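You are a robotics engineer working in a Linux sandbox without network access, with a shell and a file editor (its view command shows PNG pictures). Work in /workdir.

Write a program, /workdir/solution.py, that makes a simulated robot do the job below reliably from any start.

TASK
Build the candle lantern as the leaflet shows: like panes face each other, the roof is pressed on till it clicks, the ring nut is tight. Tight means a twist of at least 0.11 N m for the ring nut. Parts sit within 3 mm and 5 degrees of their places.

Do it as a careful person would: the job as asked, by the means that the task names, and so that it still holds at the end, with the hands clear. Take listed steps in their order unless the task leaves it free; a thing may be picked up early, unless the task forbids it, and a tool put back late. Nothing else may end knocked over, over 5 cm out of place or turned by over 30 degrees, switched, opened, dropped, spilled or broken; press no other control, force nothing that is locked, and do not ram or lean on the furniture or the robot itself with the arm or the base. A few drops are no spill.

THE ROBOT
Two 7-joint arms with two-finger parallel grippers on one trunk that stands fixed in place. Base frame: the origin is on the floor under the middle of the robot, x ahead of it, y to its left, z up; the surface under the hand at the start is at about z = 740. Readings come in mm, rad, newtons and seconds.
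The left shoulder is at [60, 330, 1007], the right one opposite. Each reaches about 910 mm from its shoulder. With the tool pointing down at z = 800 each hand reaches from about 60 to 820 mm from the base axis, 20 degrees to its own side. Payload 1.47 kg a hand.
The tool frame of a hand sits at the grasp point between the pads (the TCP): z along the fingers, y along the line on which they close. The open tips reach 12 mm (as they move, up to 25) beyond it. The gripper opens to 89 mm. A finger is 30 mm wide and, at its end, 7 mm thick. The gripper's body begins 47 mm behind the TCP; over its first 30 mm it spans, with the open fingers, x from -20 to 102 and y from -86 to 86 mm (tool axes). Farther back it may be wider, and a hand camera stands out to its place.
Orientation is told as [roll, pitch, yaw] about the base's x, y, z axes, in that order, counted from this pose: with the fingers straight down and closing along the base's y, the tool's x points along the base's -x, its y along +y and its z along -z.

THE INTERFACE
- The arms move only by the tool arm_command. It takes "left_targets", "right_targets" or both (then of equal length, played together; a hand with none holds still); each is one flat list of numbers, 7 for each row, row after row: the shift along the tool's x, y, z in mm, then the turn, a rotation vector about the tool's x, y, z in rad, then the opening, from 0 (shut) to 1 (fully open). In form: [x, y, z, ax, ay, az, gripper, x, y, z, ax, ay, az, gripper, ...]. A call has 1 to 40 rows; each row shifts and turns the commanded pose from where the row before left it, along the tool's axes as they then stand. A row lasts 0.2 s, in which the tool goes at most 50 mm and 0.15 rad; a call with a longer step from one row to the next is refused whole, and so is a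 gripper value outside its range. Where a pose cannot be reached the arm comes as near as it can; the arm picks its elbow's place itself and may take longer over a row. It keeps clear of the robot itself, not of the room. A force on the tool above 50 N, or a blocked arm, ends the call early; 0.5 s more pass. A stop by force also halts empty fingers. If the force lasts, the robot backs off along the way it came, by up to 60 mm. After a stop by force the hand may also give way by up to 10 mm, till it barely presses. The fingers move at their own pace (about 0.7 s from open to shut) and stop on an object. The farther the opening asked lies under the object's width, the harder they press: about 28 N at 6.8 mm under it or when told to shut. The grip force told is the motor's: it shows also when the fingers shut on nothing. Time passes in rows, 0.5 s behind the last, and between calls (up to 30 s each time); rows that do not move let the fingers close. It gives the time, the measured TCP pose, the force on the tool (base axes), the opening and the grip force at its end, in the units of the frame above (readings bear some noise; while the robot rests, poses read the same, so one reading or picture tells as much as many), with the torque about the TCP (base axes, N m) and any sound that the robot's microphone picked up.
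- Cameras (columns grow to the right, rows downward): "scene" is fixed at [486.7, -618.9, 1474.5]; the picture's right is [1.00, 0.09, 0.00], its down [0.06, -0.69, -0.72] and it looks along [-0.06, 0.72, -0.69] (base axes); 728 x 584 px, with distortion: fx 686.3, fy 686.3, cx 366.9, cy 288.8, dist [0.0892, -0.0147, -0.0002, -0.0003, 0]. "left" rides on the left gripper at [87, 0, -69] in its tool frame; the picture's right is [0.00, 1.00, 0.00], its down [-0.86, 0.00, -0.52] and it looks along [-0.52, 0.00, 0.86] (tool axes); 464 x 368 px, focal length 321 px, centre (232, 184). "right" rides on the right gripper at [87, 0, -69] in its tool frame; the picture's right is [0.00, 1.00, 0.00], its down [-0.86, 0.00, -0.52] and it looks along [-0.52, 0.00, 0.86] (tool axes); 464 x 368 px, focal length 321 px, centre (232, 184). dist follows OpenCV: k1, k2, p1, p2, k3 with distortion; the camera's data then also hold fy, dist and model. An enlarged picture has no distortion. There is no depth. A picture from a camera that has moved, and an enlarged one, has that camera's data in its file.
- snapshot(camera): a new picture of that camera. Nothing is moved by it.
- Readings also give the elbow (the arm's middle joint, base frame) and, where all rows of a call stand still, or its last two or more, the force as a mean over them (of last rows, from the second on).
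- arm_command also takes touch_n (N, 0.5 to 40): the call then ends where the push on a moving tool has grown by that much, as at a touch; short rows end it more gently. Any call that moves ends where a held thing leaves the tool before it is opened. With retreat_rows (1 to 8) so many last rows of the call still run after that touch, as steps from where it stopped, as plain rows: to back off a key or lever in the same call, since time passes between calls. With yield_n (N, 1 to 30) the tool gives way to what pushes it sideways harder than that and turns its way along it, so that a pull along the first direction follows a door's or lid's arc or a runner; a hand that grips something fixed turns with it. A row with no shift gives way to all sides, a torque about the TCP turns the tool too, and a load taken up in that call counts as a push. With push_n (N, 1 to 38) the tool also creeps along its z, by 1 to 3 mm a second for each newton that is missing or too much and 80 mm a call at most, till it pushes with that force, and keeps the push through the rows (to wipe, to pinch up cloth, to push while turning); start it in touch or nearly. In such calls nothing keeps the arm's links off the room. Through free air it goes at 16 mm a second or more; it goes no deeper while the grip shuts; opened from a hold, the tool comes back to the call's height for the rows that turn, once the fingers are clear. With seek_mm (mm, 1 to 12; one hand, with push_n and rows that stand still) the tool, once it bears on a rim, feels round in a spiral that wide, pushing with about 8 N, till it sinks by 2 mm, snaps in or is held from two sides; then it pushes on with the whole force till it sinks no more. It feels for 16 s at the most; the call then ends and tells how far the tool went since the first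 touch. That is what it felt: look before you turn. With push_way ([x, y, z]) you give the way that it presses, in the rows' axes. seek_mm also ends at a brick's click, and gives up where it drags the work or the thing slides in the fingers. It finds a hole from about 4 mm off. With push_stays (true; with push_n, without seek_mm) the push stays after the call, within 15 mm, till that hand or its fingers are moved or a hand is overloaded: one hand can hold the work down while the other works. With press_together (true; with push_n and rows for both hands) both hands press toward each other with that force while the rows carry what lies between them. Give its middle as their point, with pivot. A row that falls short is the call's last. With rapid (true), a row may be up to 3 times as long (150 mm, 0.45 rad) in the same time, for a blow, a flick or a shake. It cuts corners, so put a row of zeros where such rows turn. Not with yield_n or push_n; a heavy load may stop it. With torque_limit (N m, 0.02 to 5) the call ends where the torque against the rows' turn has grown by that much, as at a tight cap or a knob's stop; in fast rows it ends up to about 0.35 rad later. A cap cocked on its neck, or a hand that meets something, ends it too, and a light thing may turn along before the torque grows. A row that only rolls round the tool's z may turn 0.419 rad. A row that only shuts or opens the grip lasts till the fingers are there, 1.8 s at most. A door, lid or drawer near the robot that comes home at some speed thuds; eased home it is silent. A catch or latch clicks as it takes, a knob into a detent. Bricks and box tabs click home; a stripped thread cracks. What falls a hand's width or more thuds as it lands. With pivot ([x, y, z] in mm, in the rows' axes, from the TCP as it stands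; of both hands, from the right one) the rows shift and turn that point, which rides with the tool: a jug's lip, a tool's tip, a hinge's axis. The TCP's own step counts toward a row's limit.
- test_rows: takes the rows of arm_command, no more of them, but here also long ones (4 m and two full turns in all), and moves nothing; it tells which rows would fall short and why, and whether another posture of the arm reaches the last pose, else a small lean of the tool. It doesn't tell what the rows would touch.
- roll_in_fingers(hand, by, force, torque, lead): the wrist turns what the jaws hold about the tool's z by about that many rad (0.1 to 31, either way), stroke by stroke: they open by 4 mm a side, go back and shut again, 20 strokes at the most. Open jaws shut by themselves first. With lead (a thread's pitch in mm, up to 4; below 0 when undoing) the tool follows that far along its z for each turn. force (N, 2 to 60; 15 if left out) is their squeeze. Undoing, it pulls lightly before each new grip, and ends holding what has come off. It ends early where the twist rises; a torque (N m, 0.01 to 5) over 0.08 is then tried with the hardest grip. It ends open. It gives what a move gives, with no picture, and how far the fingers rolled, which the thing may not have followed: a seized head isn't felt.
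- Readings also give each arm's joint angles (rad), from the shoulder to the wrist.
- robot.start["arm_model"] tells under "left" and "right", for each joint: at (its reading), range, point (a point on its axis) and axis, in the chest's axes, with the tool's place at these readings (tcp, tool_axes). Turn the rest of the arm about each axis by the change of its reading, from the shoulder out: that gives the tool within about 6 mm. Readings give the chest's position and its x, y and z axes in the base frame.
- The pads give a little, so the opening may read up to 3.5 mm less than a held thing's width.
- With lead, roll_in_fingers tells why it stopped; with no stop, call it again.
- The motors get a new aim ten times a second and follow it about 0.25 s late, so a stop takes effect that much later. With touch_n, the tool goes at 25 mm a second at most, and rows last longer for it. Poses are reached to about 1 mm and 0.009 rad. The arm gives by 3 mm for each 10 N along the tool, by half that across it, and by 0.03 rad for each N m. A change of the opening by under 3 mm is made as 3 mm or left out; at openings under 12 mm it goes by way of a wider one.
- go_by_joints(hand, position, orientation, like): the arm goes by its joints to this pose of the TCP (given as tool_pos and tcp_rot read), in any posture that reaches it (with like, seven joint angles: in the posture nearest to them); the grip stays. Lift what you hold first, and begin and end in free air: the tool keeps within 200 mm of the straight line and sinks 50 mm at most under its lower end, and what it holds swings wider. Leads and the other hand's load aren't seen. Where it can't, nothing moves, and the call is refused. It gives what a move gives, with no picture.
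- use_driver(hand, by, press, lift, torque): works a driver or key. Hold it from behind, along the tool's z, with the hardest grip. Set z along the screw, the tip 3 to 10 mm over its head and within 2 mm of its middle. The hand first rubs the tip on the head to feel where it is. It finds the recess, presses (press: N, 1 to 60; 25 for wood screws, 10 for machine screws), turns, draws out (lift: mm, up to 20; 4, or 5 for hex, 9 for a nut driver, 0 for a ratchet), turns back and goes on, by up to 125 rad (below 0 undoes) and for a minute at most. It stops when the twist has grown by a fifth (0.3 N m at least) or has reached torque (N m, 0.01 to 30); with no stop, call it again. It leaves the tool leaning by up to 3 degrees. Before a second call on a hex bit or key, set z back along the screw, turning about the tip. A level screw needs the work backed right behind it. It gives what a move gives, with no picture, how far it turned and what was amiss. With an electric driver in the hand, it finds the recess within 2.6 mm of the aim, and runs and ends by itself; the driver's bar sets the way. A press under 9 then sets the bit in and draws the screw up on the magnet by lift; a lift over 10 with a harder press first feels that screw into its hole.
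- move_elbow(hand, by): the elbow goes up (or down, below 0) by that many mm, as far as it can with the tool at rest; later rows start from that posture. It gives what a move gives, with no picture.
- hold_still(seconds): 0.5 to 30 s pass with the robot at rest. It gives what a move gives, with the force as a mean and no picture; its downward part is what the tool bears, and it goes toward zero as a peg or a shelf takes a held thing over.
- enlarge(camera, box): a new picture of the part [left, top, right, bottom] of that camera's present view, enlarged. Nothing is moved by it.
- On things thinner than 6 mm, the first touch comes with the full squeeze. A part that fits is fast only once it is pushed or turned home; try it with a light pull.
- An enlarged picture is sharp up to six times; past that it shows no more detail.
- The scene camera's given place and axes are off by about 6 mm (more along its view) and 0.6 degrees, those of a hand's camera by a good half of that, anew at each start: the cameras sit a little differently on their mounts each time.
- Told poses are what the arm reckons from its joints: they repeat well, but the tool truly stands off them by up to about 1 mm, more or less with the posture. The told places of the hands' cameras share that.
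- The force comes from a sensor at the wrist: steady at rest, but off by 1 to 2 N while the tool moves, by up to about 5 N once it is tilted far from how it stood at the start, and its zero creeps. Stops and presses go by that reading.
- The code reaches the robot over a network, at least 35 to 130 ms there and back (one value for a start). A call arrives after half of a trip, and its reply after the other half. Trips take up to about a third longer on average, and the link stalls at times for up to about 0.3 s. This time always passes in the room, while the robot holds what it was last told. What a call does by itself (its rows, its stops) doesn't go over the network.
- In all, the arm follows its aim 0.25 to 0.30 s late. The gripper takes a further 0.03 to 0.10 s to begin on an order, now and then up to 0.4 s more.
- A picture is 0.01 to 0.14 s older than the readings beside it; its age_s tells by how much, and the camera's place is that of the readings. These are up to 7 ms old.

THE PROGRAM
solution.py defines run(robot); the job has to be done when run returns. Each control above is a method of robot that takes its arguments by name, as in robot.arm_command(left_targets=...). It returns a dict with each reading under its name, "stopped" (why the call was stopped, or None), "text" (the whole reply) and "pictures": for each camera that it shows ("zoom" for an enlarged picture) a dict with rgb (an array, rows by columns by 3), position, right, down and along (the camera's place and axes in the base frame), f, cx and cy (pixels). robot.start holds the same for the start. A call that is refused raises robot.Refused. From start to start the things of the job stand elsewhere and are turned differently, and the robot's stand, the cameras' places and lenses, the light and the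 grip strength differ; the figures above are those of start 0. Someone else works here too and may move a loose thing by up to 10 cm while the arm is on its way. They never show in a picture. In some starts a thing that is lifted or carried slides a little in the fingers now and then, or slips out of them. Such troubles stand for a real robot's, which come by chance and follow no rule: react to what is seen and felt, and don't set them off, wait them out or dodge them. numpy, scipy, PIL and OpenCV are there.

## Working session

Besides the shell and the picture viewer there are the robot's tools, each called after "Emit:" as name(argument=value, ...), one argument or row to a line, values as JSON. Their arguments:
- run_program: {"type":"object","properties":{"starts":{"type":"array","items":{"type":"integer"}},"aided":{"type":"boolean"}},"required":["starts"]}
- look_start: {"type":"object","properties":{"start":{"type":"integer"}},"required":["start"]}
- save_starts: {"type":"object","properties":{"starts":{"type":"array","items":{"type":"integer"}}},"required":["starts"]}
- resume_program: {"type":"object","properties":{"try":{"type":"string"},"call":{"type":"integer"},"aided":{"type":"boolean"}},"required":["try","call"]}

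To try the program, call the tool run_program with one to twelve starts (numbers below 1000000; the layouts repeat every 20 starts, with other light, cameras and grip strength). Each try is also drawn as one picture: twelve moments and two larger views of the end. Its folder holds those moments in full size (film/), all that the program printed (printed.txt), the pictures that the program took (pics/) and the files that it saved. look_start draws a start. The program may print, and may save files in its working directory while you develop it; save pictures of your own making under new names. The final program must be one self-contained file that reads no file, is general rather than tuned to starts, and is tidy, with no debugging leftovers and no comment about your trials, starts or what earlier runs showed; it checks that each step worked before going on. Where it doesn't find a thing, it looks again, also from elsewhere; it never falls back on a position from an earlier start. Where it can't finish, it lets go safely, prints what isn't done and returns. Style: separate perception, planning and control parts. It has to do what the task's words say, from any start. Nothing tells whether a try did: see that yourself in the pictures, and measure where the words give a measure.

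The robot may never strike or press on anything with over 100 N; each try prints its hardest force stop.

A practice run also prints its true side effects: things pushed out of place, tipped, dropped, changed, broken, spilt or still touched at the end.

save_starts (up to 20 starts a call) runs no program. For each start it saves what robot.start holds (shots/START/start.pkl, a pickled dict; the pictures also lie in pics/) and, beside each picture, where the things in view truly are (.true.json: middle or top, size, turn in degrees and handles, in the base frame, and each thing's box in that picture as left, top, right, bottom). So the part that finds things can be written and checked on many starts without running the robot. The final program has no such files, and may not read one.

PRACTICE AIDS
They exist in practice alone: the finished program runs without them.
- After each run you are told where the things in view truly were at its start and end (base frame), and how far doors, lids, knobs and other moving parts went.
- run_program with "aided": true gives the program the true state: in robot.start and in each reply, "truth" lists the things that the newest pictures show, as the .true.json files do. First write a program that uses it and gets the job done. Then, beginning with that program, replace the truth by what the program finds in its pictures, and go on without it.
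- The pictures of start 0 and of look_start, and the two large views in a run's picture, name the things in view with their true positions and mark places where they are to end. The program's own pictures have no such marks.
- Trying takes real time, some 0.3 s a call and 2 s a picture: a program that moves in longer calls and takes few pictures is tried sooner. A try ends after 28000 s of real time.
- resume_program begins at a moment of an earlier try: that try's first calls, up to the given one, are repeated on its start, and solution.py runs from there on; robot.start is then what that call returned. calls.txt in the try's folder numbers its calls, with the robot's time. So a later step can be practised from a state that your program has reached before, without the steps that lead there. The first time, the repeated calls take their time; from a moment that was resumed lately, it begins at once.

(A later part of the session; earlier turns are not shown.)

```bash
cd /workdir && cat mk.sh && wc -l src/*.py dev/*.py && cat src/a_head.py src/b_solid.py
```

```text
#!/bin/bash
# mk.sh [extra dev files]: development build;  mk.sh final: the program alone
cd /workdir
if [ "$1" = final ]; then cat src/*.py > solution.py; else cat src/*.py dev/dbg.py "$@" > solution.py; fi
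python3 -m py_compile solution.py && wc -l solution.py
    80 src/a_head.py
   119 src/b_solid.py
   386 src/c_vision.py
   227 src/d_bench.py
   200 src/e_plan.py
   223 src/f_arm.py
   332 src/g_job.py
    57 dev/base.py
    27 dev/c1.py
    13 dev/data.py
    91 dev/dbg.py
    21 dev/e1.py
    36 dev/e2.py
    40 dev/e3.py
    13 dev/e4.py
    17 dev/e5.py
    19 dev/e6.py
    11 dev/e7.py
    12 dev/e8.py
    18 dev/e9.py
     4 dev/ed.py
    36 dev/g1.py
    17 dev/g2.py
    17 dev/g3.py
     7 dev/g4.py
    32 dev/g5.py
    15 dev/g6.py
    28 dev/g7.py
    32 dev/g8.py
    13 dev/lg.py
    11 dev/mont.py
    17 dev/off.py
    20 dev/t1.py
    13 dev/t2.py
    18 dev/t3.py
    89 dev/vis0.py
  2311 total
"""Builds the candle lantern of the leaflet: cup, candle, panes, roof, cowl and ring nut.

Units are mm, rad and N. A pose is a 4 x 4 matrix in the base frame unless it says otherwise.
"""
import itertools
from collections import namedtuple
from functools import cache, cached_property

import cv2
import numpy as np
from scipy.spatial import ConvexHull
from scipy.spatial.transform import Rotation

# ======================================================================================
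# Geometry
# ======================================================================================

X, Y, Z = np.eye(3)
HANDS = ("left", "right")
TOOL_DOWN = np.diag([-1.0, 1.0, -1.0])


def turn(vector):
    return Rotation.from_rotvec(np.asarray(vector, float)).as_matrix()


def turn_vector(matrix):
    return Rotation.from_matrix(matrix[:3, :3]).as_rotvec()


def pose(position=(0, 0, 0), axes=np.eye(3)):
    result = np.eye(4)
    result[:3, :3], result[:3, 3] = axes, position
    return result


def upright(x, y, z, yaw=0.0):
    return pose((x, y, z), turn(yaw * Z))


def inverse(at):
    return pose(-at[:3, :3].T @ at[:3, 3], at[:3, :3].T)


def carry(at, points):
    return np.asarray(points, float) @ at[:3, :3].T + at[:3, 3]


def shifted(at, by):
    return pose(at[:3, 3] + by, at[:3, :3])


def yaw_of(at):
    return np.arctan2(at[1, 0], at[0, 0])


def tilt_of(at):
    return np.arccos(np.clip(at[2, 2], -1, 1))


def wrap(angle, period=2 * np.pi):
    return (angle + period / 2) % period - period / 2


def apart(a, b):
    """Distance and angle between two poses."""
    return np.linalg.norm(a[:3, 3] - b[:3, 3]), np.linalg.norm(turn_vector(a[:3, :3].T @ b[:3, :3]))


def tool_pose(position, heading, lean=(0, 0, 0)):
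    """A hand leant from straight down and turned about the vertical; at heading 0 its camera is on the robot's side."""
    return pose(position, turn(heading * Z) @ turn(lean) @ TOOL_DOWN)


def heading_and_lean(tool):
    _, _, z, w = Rotation.from_matrix(tool[:3, :3] @ TOOL_DOWN).as_quat()
    heading = wrap(2 * np.arctan2(z, w))
    return heading, turn_vector(turn(-heading * Z) @ tool[:3, :3] @ TOOL_DOWN)


# ======================================================================================
# Shapes: every part is a union of convex pieces, with its foot at z = 0
# ======================================================================================

class Solid:
    def __init__(self, pieces):
        self.pieces = [np.asarray(piece, float) for piece in pieces]
        self.points = np.vstack(self.pieces)
        ends = np.cumsum([len(piece) for piece in self.pieces])
        self.spans = list(zip(np.r_[0, ends[:-1]], ends))
        self.middle = (self.points.min(0) + self.points.max(0)) / 2

    @cached_property
    def faces(self):
        return np.unique(ConvexHull(self.points).equations.round(4), axis=0)

    def distance(self, points):
        """Lower bound of each point's distance from the solid's hull; negative inside."""
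        return (points @ self.faces[:, :3].T + self.faces[:, 3]).max(1)


def loft(*levels):
    """Corners of a stack of rectangles, each given as (x0, x1, y0, y1, z)."""
    return np.array([(x, y, z) for x0, x1, y0, y1, z in levels for x in (x0, x1) for y in (y0, y1)], float)


def block(x0, x1, y0, y1, z0, z1):
    return loft((x0, x1, y0, y1, z0), (x0, x1, y0, y1, z1))


def lathe(*levels, sides=40):
    """Corners of a round body, given as (radius, z) levels."""
    angles = np.arange(sides) * 2 * np.pi / sides
    return np.array([(r * np.cos(a), r * np.sin(a), z) for r, z in levels for a in angles])


def hoop(radius, thickness, height, segments=20):
    """Convex segments of a ring that stands in the x-z plane."""
    section = lathe((thickness / 2, 0), sides=10) + radius * X
    cuts = [section @ turn(a * Y).T + height * Z for a in np.linspace(0, 2 * np.pi, segments + 1)]
    return [np.vstack(pair) for pair in zip(cuts, cuts[1:])]


def square(half, z):
    return -half, half, -half, half, z


def frame_pieces():
    lip = loft((36.2, 41.2, 47.9, 52.2, 12), (36.2, 41.2, 47.9, 52.2, 104.6), (36.2, 41.2, 49.4, 51, 108))
    post = [loft((41, 52.2, 41, 52.2, 12), (41, 52.2, 41, 52.2, 104.6), (42.8, 51, 42.8, 51, 108)),
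            loft((36.2, 44.2, 36.2, 44.2, 12), (36.2, 44.2, 36.2, 44.2, 104.6), (36.2, 42.7, 36.2, 42.7, 108)),
            lip, lip[:, [1, 0, 2]]]
    return [loft(square(55, 0), square(55, 11.8))] + [
        piece @ turn(k * np.pi / 2 * Z).T for k in range(4) for piece in post]


FRAME = Solid(frame_pieces())
CUP = Solid([lathe((19.2, 0), (20.05, 1), (20.05, 28))])
CANDLE = Solid([lathe((16, 0), (17.03, 1.5), (17.03, 52.4), (15, 54))])
PANE = Solid([loft(*((-x, x, -1.5, 1.5, z) for x, z in ((38.5, 0), (40.5, 4), (40.5, 91), (38.5, 93))))])
ROOF = Solid([loft(square(55.6, 0), square(55.6, 10.3), square(25, 34.3)), lathe((22, 34.3), (22, 56))])
COWL = Solid([lathe((28.05, 0), (28.05, 9), (5, 12))])
NUT = Solid([lathe((11.02, 0), (11.02, 10.8), (6.7, 13.6))] + hoop(13.05, 6.2, 27.5))
RACK = Solid([block(-52.5, 52.5, -100, 100, 0, 24)])
RACK_SLOTS = (-78, -26, 26, 78)
RACK_FLOOR = 6.0

Kind = namedtuple("Kind", "name solid colour symmetry rest")
ON_FOOT = np.eye(4)
NUT_ON_SIDE = pose((0, 21.2, 13.6), turn(np.radians(105) * X))
KINDS = {kind.name: kind for kind in (
    Kind("frame", FRAME, "dark", np.pi / 2, ON_FOOT),
    Kind("roof", ROOF, "dark", np.pi / 2, ON_FOOT),
    Kind("cup", CUP, "brass", 0, ON_FOOT),
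    Kind("candle", CANDLE, "pale", 0, ON_FOOT),
    Kind("cowl", COWL, "copper", 0, ON_FOOT),
    Kind("nut", NUT, "brass", 2 * np.pi, NUT_ON_SIDE),
    Kind("rack", RACK, "rack", np.pi, ON_FOOT),
    Kind("orange pane", PANE, "orange", np.pi, ON_FOOT),
    Kind("green pane", PANE, "green", np.pi, ON_FOOT))}

ORDER = ["cup", "candle", "orange pane", "orange pane", "green pane", "green pane", "roof", "cowl", "nut"]

TABLE = 740.0
FULL_OPENING = 88.9


def finger_advance(width):
    """How much farther the finger tips reach at this opening than when fully open."""
    return np.sqrt(55.0 ** 2 - (width / 2 - 9) ** 2) - 42.04


def finger_reach(width):
    return 12.0 + finger_advance(width)


def both_fingers(pieces, width):
    pieces = [piece + (0, width / 2, finger_advance(width)) for piece in pieces]
    return pieces + [piece * (1, -1, 1) for piece in pieces]


def finger_plate(half_width, y0, y1, tip, corner):
    outline = [(side * (half_width - corner + corner * np.cos(a)), tip - corner + corner * np.sin(a))
               for side in (1, -1) for a in np.linspace(0, np.pi / 2, 5)]
    return np.array([(x, y, z) for x, z in outline + [(half_width, -25), (-half_width, -25)] for y in (y0, y1)])


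def finger_tips(width):
    """The pads and their plates in the tool frame, exact enough to calibrate a camera on."""
    return Solid(both_fingers([finger_plate(14.76, 0.08, 2.5, 10.72, 2.87),
                               finger_plate(16.02, 2.08, 7.03, 11.97, 3.94)], width))


def finger_roots(width):
    """Bounds of the fingers' backs and links in the tool frame."""
    return Solid(both_fingers([block(-17, 17, 5, 14, -27, -4), block(-20, 20, -2, 23, -42, -24),
                               block(-20, 20, 8, 40, -56, -36)], width))
```

```bash
cd /workdir && cat src/c_vision.py
```

```text
# ======================================================================================
# Perception: pictures, colours, and fitting a shape's outline to a picture
# ======================================================================================

CAMERA_TILT = 0.54323
CAMERA_MOUNT = pose((86.6, 0, -69.5), np.column_stack([Y, turn(-CAMERA_TILT * Y) @ -X, turn(-CAMERA_TILT * Y) @ Z]))
PICTURE_SIZE = np.array([464, 368])

Fit = namedtuple("Fit", "pose quality count")


def ramp(value, zero, one):
    return np.clip((value - zero) / (one - zero), 0, 1)


def log_colours(rgb):
    """Redness, yellowness and brightness, as log ratios that shading leaves alone."""
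    log = np.log(rgb + 12.0)
    return log[..., 0] - log[..., 1], log[..., 1] - log[..., 2], log.mean(-1)


def commonest_tint(rgb):
    """Redness and yellowness of the surface that fills most of a picture."""
    tints = np.column_stack([channel.ravel() for channel in log_colours(cv2.blur(rgb, (5, 5))[::3, ::3])[:2]])
    counts, reds, yellows = np.histogram2d(*tints.T, bins=np.arange(-0.2, 0.6, 0.01))
    counts[:, yellows[:-1] < 0.09] = 0
    red, yellow = np.unravel_index(cv2.GaussianBlur(counts, (0, 0), 1.0).argmax(), counts.shape)
    near = np.linalg.norm(tints - (reds[red], yellows[yellow]), axis=1) < 0.04
    return np.median(tints[near], axis=0)


def disc(radius):
    return cv2.getStructuringElement(cv2.MORPH_ELLIPSE, (2 * int(radius) + 1,) * 2)


def hulls(pixels, solid):
    """For each convex piece, the indices of the corners that form its outline."""
    return [start + cv2.convexHull(pixels[start:end].astype(np.float32), returnPoints=False)[:, 0]
            for start, end in solid.spans]


def paint(pixels, solid, shape):
    mask = np.zeros(shape, np.uint8)
    for hull in hulls(pixels, solid):
        cv2.fillConvexPoly(mask, np.round(np.clip(pixels[hull], -2e4, 2e4) * 16).astype(np.int32), 1, cv2.LINE_8, 4)
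    return mask


class Picture:
    """A picture with its camera's pose; `hidden` marks what the hand's own fingers cover."""

    def __init__(self, shot, tool, mount, width, tint):
        self.rgb = cv2.GaussianBlur(shot["rgb"].astype(np.float32), (0, 0), 0.8)
        self.shape = self.rgb.shape[:2]
        self.focal = shot["f"]
        self.centre = np.array([shot["cx"], shot["cy"]]) - 0.5
        self.tool, self.camera, self.width, self.tint = tool, tool @ mount, width, tint

    def project(self, points):
        seen = carry(inverse(self.camera), points)
        return self.focal * seen[:, :2] / np.maximum(seen[:, 2:], 5.0) + self.centre

    def on_level(self, pixels, z):
        pixels = np.atleast_2d(pixels)
        rays = np.column_stack([(pixels - self.centre) / self.focal, np.ones(len(pixels))]) @ self.camera[:3, :3].T
        return self.camera[:3, 3] + rays * (z - self.camera[2, 3]) / np.minimum(rays[:, 2:], -0.05)

    def scale(self, point):
        """Pixels per mm at a point."""
        return self.focal / max(carry(inverse(self.camera), point)[2], 20.0)

    def silhouette(self, solid, at):
        return paint(self.project(carry(at, solid.points)), solid, self.shape)

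    @cached_property
    def hidden(self):
        fingers = Solid(finger_tips(self.width).pieces + finger_roots(self.width).pieces)
        return cv2.dilate(self.silhouette(fingers, self.tool), disc(2 + self.focal / 250))

    @cached_property
    def colours(self):
        """Redness, yellowness and brightness, counted from the table's."""
        red, yellow, bright = log_colours(self.rgb)
        red, yellow = red - self.tint[0], yellow - self.tint[1]
        table = (np.hypot(red, yellow) < 0.05).astype(np.float32)
        usual = np.median(bright[table > 0]) if table.mean() > 0.02 else np.percentile(bright, 85)
        size = (int(self.focal / 4),) * 2
        local = (cv2.blur(table * bright, size) + 0.02 * usual) / (cv2.blur(table, size) + 0.02)
        return red, yellow, bright - local

    def likeness(self, colour):
        """For each pixel, from 0 to 1, how well it has the named colour."""
        red, yellow, bright = self.colours
        hue, strength = np.degrees(np.arctan2(yellow, red)), np.hypot(red, yellow)

        def tinted(low, high, least):
            return ramp(hue, low - 4, low + 4) * ramp(hue, high + 4, high - 4) * ramp(strength, 0.7 * least, 1.3 * least)

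        if colour == "dark":
            return np.maximum(ramp(yellow, -0.06, -0.12) * ramp(bright, -0.05, -0.25),
                              ramp(bright, -0.7, -1.0) * ramp(yellow, 0.12, 0.04))
        if colour == "pale":
            return ramp(bright - 4 * yellow, 0.15, 0.35) * ramp(bright, -0.45, -0.25) * ramp(strength, 0.3, 0.22)
        if colour == "table":
            return ramp(strength, 0.075, 0.045) * ramp(bright, -0.7, -0.5)
        return tinted(*{"brass": (61, 100, 0.27), "copper": (10, 50, 0.28), "orange": (30, 62, 0.42),
                        "green": (100, 170, 0.25), "rack": (5, 170, 0.09)}[colour])

    def contrast(self, colour):
        """A picture that is higher on things of that colour than on what lies round them."""
        if colour == "dark":
            return -self.rgb.mean(2) / 100
        red, yellow, bright = self.colours
        return {"pale": 0.5 * bright - 3 * np.abs(yellow + 0.12), "brass": yellow, "copper": red, "green": yellow - red,
                "orange": red + yellow, "rack": np.hypot(red, yellow) - 0.3 * bright}[colour].astype(np.float32)


def outline(picture, solid, at, hidden):
    """Evenly spaced points of the solid's visible outline: their place on the solid, pixel and normal."""
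    pixels = picture.project(carry(at, solid.points))
    points, normals = [], []
    for start in hulls(pixels, solid):
        end = np.roll(start, -1)
        sides = pixels[end] - pixels[start]
        lengths = np.linalg.norm(sides, axis=1) + 1e-9
        passed = np.r_[0, np.cumsum(lengths)]
        marks = np.arange(2.0, min(passed[-1], 8000), 4.0)
        side = np.searchsorted(passed, marks) - 1
        share = ((marks - passed[side]) / lengths[side])[:, None]
        points.append(solid.points[start[side]] * (1 - share) + solid.points[end[side]] * share)
        normals.append(sides[side][:, ::-1] * (1, -1) / lengths[side, None])
    points, normals = np.vstack(points), np.vstack(normals)
    spots = picture.project(carry(at, points))
    size = np.array(picture.shape[::-1])
    covered = paint(pixels, solid, picture.shape)
    keep = np.all((spots > 4) & (spots < size - 5), axis=1)
    for mask, reach in ((hidden, 0), (hidden, 3), (covered, 1.5), (covered, 4)):
        column, row = np.clip(np.round(spots + reach * normals).astype(int), 0, size - 1).T
        keep &= mask[row, column] == 0
    return points[keep], spots[keep], normals[keep]


def nearest_edges(image, spots, normals, reach):
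    """Along each normal, the offset and strength of the best edge. A grey image has to fall outward."""
    steps = np.arange(-reach - 1, reach + 1.01, 0.5)
    grid = (spots[:, None] + steps[:, None] * normals[:, None]).astype(np.float32)
    profiles = cv2.remap(image, grid[..., 0], grid[..., 1], cv2.INTER_CUBIC, borderMode=cv2.BORDER_REPLICATE)
    falls = profiles[:, :-2] - profiles[:, 2:]
    if falls.ndim == 3:
        falls = np.linalg.norm(falls, axis=2) / 170
    steps = steps[1:-1]
    best = (falls * np.exp(-0.5 * (steps / reach) ** 2))[:, 1:-1].argmax(1) + 1
    before, peak, after = (falls[np.arange(len(best)), best + k] for k in (-1, 0, 1))
    offsets = steps[best] + 0.5 * np.clip(0.5 * (before - after) / np.minimum(before - 2 * peak + after, -1e-9), -1, 1)
    return offsets, peak


def fit_outlines(sightings, at, colour, spread, reach, about=None, tolerance=0.35):
    """Moves a pose till the outline lies on the pictures' edges.

    sightings: (picture, solid, hidden mask) triples. spread: how far the pose may be off along and about
    the axes of `about`. reach: how far (mm) to search for edges. The quality is the share of the outline
    that ends within `tolerance` (mm) of an edge.
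    """
    about = pose(at[:3, 3]) if about is None else about
    relative, spread = inverse(about) @ at, np.maximum(spread, 1e-6)
    contrasts = [picture.contrast(colour) for picture, _, _ in sightings]
    change, quality, count = np.zeros(6), 0.0, 0
    reaches = [reach, reach, reach / 2, reach / 4, reach / 8, 0, 0, 0]
    for reach in reaches:
        at = about @ pose(change[:3], turn(change[3:])) @ relative
        slopes, offsets, widths, good = [], [], [], []
        for (picture, solid, hidden), contrast in zip(sightings, contrasts):
            points, spots, normals = outline(picture, solid, at, hidden)
            if len(points) == 0:
                continue
            scale = picture.scale(carry(at, points.mean(0)))
            search = max(reach * scale, 2.5)
            offset, strength = nearest_edges(contrast if reach or colour == "dark" else picture.rgb, spots, normals, search)
            points = carry(at, points)
            seen = carry(inverse(picture.camera), points)
            pull = np.column_stack([normals, -np.sum(normals * seen[:, :2], 1) / seen[:, 2]]) * picture.focal / seen[:, 2:]
            pull = pull @ picture.camera[:3, :3].T @ about[:3, :3]
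            arms = carry(inverse(about), points) - change[:3]
            sharp = strength > 0.012
            slopes.append(np.hstack([pull, np.cross(arms, pull)])[sharp])
            offsets.append(offset[sharp])
            widths.append(np.full(sharp.sum(), search / 4))
            good.append(sharp & (np.abs(offset) < np.clip(tolerance * scale, 0.8, 1.8)))
        if sum(map(len, offsets)) < 8:
            return Fit(at, 0.0, 0)
        slopes, offsets, widths, good = map(np.concatenate, (slopes, offsets, widths, good))
        step = np.zeros(6)
        for _ in range(6):
            weights = 1 / (1 + ((offsets - slopes @ step) / widths) ** 2) / (2 * widths) ** 2
            step = np.linalg.solve(slopes.T @ (slopes * weights[:, None]) + np.diag(spread ** -2.0),
                                   slopes.T @ (weights * offsets) - change / spread ** 2)
        change, quality, count = change + step, good.mean(), len(good)
    return Fit(about @ pose(change[:3], turn(change[3:])) @ relative, quality, count)


def calibrate(shots):
    """Finds where a hand's camera really sits from (picture data, opening) pairs that show its fingers."""
    mount, widths, quality = CAMERA_MOUNT, [width for _, width in shots], 0.0

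    def sighting(shot, width):
        picture = Picture(shot, np.eye(4), mount, width, None)
        return picture, finger_tips(width), picture.silhouette(finger_roots(width), np.eye(4))

    for reach in (7.0, 2.5, 0.6, 0.6):
        sightings = [sighting(shot, width) for (shot, _), width in zip(shots, widths)]
        spread = (3, 3, 3, 0.006, 0.006, 0.006)
        fit = fit_outlines(sightings, np.eye(4), "dark", spread, reach, about=mount, tolerance=0.1)
        mount, quality = inverse(fit.pose) @ mount, fit.quality
        if reach < 3:
            for told in {width for _, width in shots}:
                same = [k for k, (_, width) in enumerate(shots) if width == told]
                correction = opening_error([sighting(shots[k][0], widths[k]) for k in same])
                for k in same:
                    widths[k] = min(widths[k] + correction, told + 0.8)
    return Fit(mount, quality, fit.count)


def opening_error(sightings):
    """By how much the fingers stand wider than their pictures were drawn."""
    slopes, offsets = [], []
    for picture, tips, hidden in sightings:
        points, spots, normals = outline(picture, tips, np.eye(4), hidden)
        if len(points):
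            advance = (finger_advance(picture.width + 0.1) - finger_advance(picture.width)) / 0.1
            wider = points + np.outer(np.sign(points[:, 1]) / 2, Y) + advance * Z
            slopes.append(np.sum((picture.project(wider) - spots) * normals, 1))
            offsets.append(nearest_edges(picture.contrast("dark"), spots, normals, 3.0)[0])
    slopes, offsets = np.concatenate(slopes), np.concatenate(offsets)
    telling = np.abs(slopes) > 1.0
    return float(np.median(offsets[telling] / slopes[telling])) if telling.any() else 0.0


# ======================================================================================
# Perception: finding things on the table
# ======================================================================================

def blobs(mask, least):
    """Masks of the connected patches of at least that many pixels, largest first."""
    _, labels, stats, _ = cv2.connectedComponentsWithStats(mask.astype(np.uint8))
    areas = stats[:, cv2.CC_STAT_AREA]
    return [labels == k for k in np.argsort(-areas) if k and areas[k] >= least]


def pixels_of(mask):
    return np.argwhere(mask)[:, ::-1]


def filled(mask):
    result = np.zeros(mask.shape, np.uint8)
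    if mask.any():
        cv2.fillConvexPoly(result, cv2.convexHull(pixels_of(mask).astype(np.int32)), 1)
    return result


def table_patches(picture):
    table = cv2.morphologyEx((picture.likeness("table") > 0.5).astype(np.uint8), cv2.MORPH_OPEN, disc(3))
    return blobs(table & (1 - picture.hidden), 2500)


def paper_patches(picture):
    """Light grey patches too large to be the candle that lie beyond the table's near edge."""
    table = np.any(table_patches(picture) or [np.zeros(picture.shape, bool)], axis=0)
    if not table.any():
        return []
    red, yellow, bright = log_colours(picture.rgb)
    paper = (yellow - picture.tint[1] < -0.065) & (bright > np.median(bright[table]) - 0.2)
    paper = cv2.morphologyEx(paper.astype(np.uint8) & (1 - picture.hidden), cv2.MORPH_OPEN, disc(1))
    near_edge = picture.on_level(pixels_of(table)[::7], TABLE)[:, 0].min()
    spots = [(patch, picture.on_level(pixels_of(patch), TABLE + 54))
             for patch in blobs(cv2.morphologyEx(paper, cv2.MORPH_CLOSE, disc(2)), 400)]
    return [patch for patch, spot in spots if np.ptp(spot, axis=0).max() > 95 and spot[:, 0].min() > near_edge + 60]


def search_area(picture):
    """The part of a picture that shows the table top, without the leaflet's drawings."""
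    area = filled(np.any(table_patches(picture) or [np.zeros(picture.shape, bool)], axis=0))
    for patch in paper_patches(picture):
        area &= 1 - filled(patch)
    return area


def agreement(picture, likeness, solid, at):
    """How well colour fills the silhouette and stops at its rim, and which share of it is in view."""
    inside = picture.silhouette(solid, at)
    if inside.sum() < 20:
        return 0.0, 0.0
    pixels = picture.project(carry(at, solid.points))
    whole = cv2.contourArea(cv2.convexHull(pixels.astype(np.float32)))
    rim = cv2.dilate(inside, disc(max(2, 5 * picture.scale(at[:3, 3])))) & (1 - inside) & (1 - picture.hidden)
    seen = inside & (1 - picture.hidden)
    if seen.sum() < 20 or rim.sum() < 10:
        return 0.0, 0.0
    share = seen.sum() / inside.sum() * min(1.0, filled(inside).sum() / whole)
    return likeness[seen > 0].mean() - likeness[rim > 0].mean(), share


def slide_into_place(picture, likeness, solid, at, reach):
    """Slides a silhouette over the picture by up to `reach` mm; gives the best score and its pose."""
    middle = carry(at, solid.middle)
    scale = picture.scale(middle)
    rim, reach = int(max(2, 5 * scale)), int(reach * scale) + 1
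    pixels = picture.project(carry(at, solid.points))
    corner = np.floor(pixels.min(0)).astype(int) - rim - 1
    size = np.ceil(pixels.max(0)).astype(int) - corner + rim + 2
    if size.max() > 900:
        return -1.0, at
    inside = paint(pixels - corner, solid, tuple(size[::-1])).astype(np.float32)
    around = cv2.dilate(inside, disc(rim)) - inside
    vote = ((2 * likeness - 1) * (1 - picture.hidden)).astype(np.float32)
    window = cv2.warpAffine(vote, np.c_[np.eye(2), reach - corner], tuple(map(int, size + 2 * reach)))
    scores = cv2.matchTemplate(window, inside / inside.sum() - around / around.sum(), cv2.TM_CCORR) / 2
    _, best, _, spot = cv2.minMaxLoc(scores)
    target = picture.on_level(picture.project([middle]) + np.array(spot) - reach, middle[2])[0]
    return best, shifted(at, target - middle)


def search(pictures, solid, colour, rest, symmetry, areas):
    """The poses on the table in which a shape best explains the pictures, as (score, pose), best first."""
    likenesses = [picture.likeness(colour) for picture in pictures]
    yaws = np.arange(0, symmetry, np.radians(10)) if symmetry else [0.0]
    middle = carry(rest, solid.middle)
    size = np.ptp(solid.points, axis=0)
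    found = []
    for picture, likeness, area in zip(pictures, likenesses, areas):
        least = 0.12 * np.prod(np.sort(size)[1:]) * picture.scale(picture.on_level(picture.centre, TABLE)[0]) ** 2
        for patch in blobs((likeness > 0.5) & (area > 0) & (picture.hidden == 0), least)[:6]:
            x, y, _ = picture.on_level(pixels_of(patch).mean(0), TABLE + middle[2])[0]
            reach = 0.3 * size.max() + 0.3 * np.ptp(picture.on_level(pixels_of(patch), TABLE + middle[2]), axis=0).max()
            starts = [upright(x, y, TABLE, yaw) @ pose((-middle[0], -middle[1], 0)) @ rest for yaw in yaws]
            slid = sorted((slide_into_place(picture, likeness, solid, at, reach) for at in starts), key=lambda s: -s[0])
            for _, at in slid[:3]:
                spot = pose(carry(at, solid.middle))
                at = max((slide_into_place(picture, likeness, solid, spot @ pose(axes=turn(yaw * Z)) @ inverse(spot) @ at, 8)
                          for yaw in ((-0.06, 0, 0.06) if symmetry else (0,))), key=lambda s: s[0])[1]
                scores, shares = np.transpose([agreement(*view, solid, at) for view in zip(pictures, likenesses)])
                if shares.max() > 0.45:
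                    found.append((np.average(scores, weights=shares ** 3) * min(1.0, 0.6 + shares.sum() / 2), at))
    return sorted(found, key=lambda s: -s[0])


def find_leaflet(pictures):
    """The leaning board as (solid, pose), from its lower edge; what is not seen of its width is added on both sides."""
    rims = [np.zeros((0, 2))]
    for picture in pictures:
        table = picture.likeness("table") > 0.5
        for patch in paper_patches(picture):
            rim = (cv2.dilate(filled(patch), disc(2)) > filled(patch)) & table
            rims.append(picture.on_level(pixels_of(rim), TABLE)[:, :2])
    rim = np.vstack(rims)
    if len(rim) < 60:
        return None

    def edge(yaw):
        along, across = (rim @ turn(yaw * Z)[:2, :2]).T
        offset = np.percentile(across, 10)
        return yaw, offset, along[np.abs(across - offset) < 5]

    yaw, offset, along = max(map(edge, np.radians(np.arange(-130, -50))), key=lambda found: len(found[2]))
    half = max(215.0, 425.0 - np.ptp(along) / 2)
    board = Solid([loft((-half, half, 0, 193, 0), (-half, half, 131, 137, 266))])
    return board, upright(0, 0, TABLE, yaw) @ pose(((along.min() + along.max()) / 2, offset, 0))


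def panes_in_rack(pictures, rack):
    """(colour, pose) for each slot of the rack that holds a pane."""
    slots = [rack @ pose((0, y, RACK_FLOOR)) for y in RACK_SLOTS]
    votes, weights = np.zeros((len(slots), 2)), np.zeros(len(slots))
    upper = Solid([block(-36, 36, -1.5, 1.5, 25, 90)])
    for picture in pictures:
        likenesses = [picture.likeness(colour) for colour in ("orange", "green")]
        covers = [picture.silhouette(PANE, slot) for slot in slots]
        for k, slot in enumerate(slots):
            others = np.any(covers[:k] + covers[k + 1:], axis=0)
            own = (picture.silhouette(upper, slot) > 0) & ~others & (picture.hidden == 0)
            votes[k] += [likeness[own].sum() for likeness in likenesses]
            weights[k] += own.sum()
    return [(("orange", "green")[vote.argmax()], slot) for vote, weight, slot in zip(votes, weights, slots)
            if vote.max() > 0.3 * weight > 0]
```

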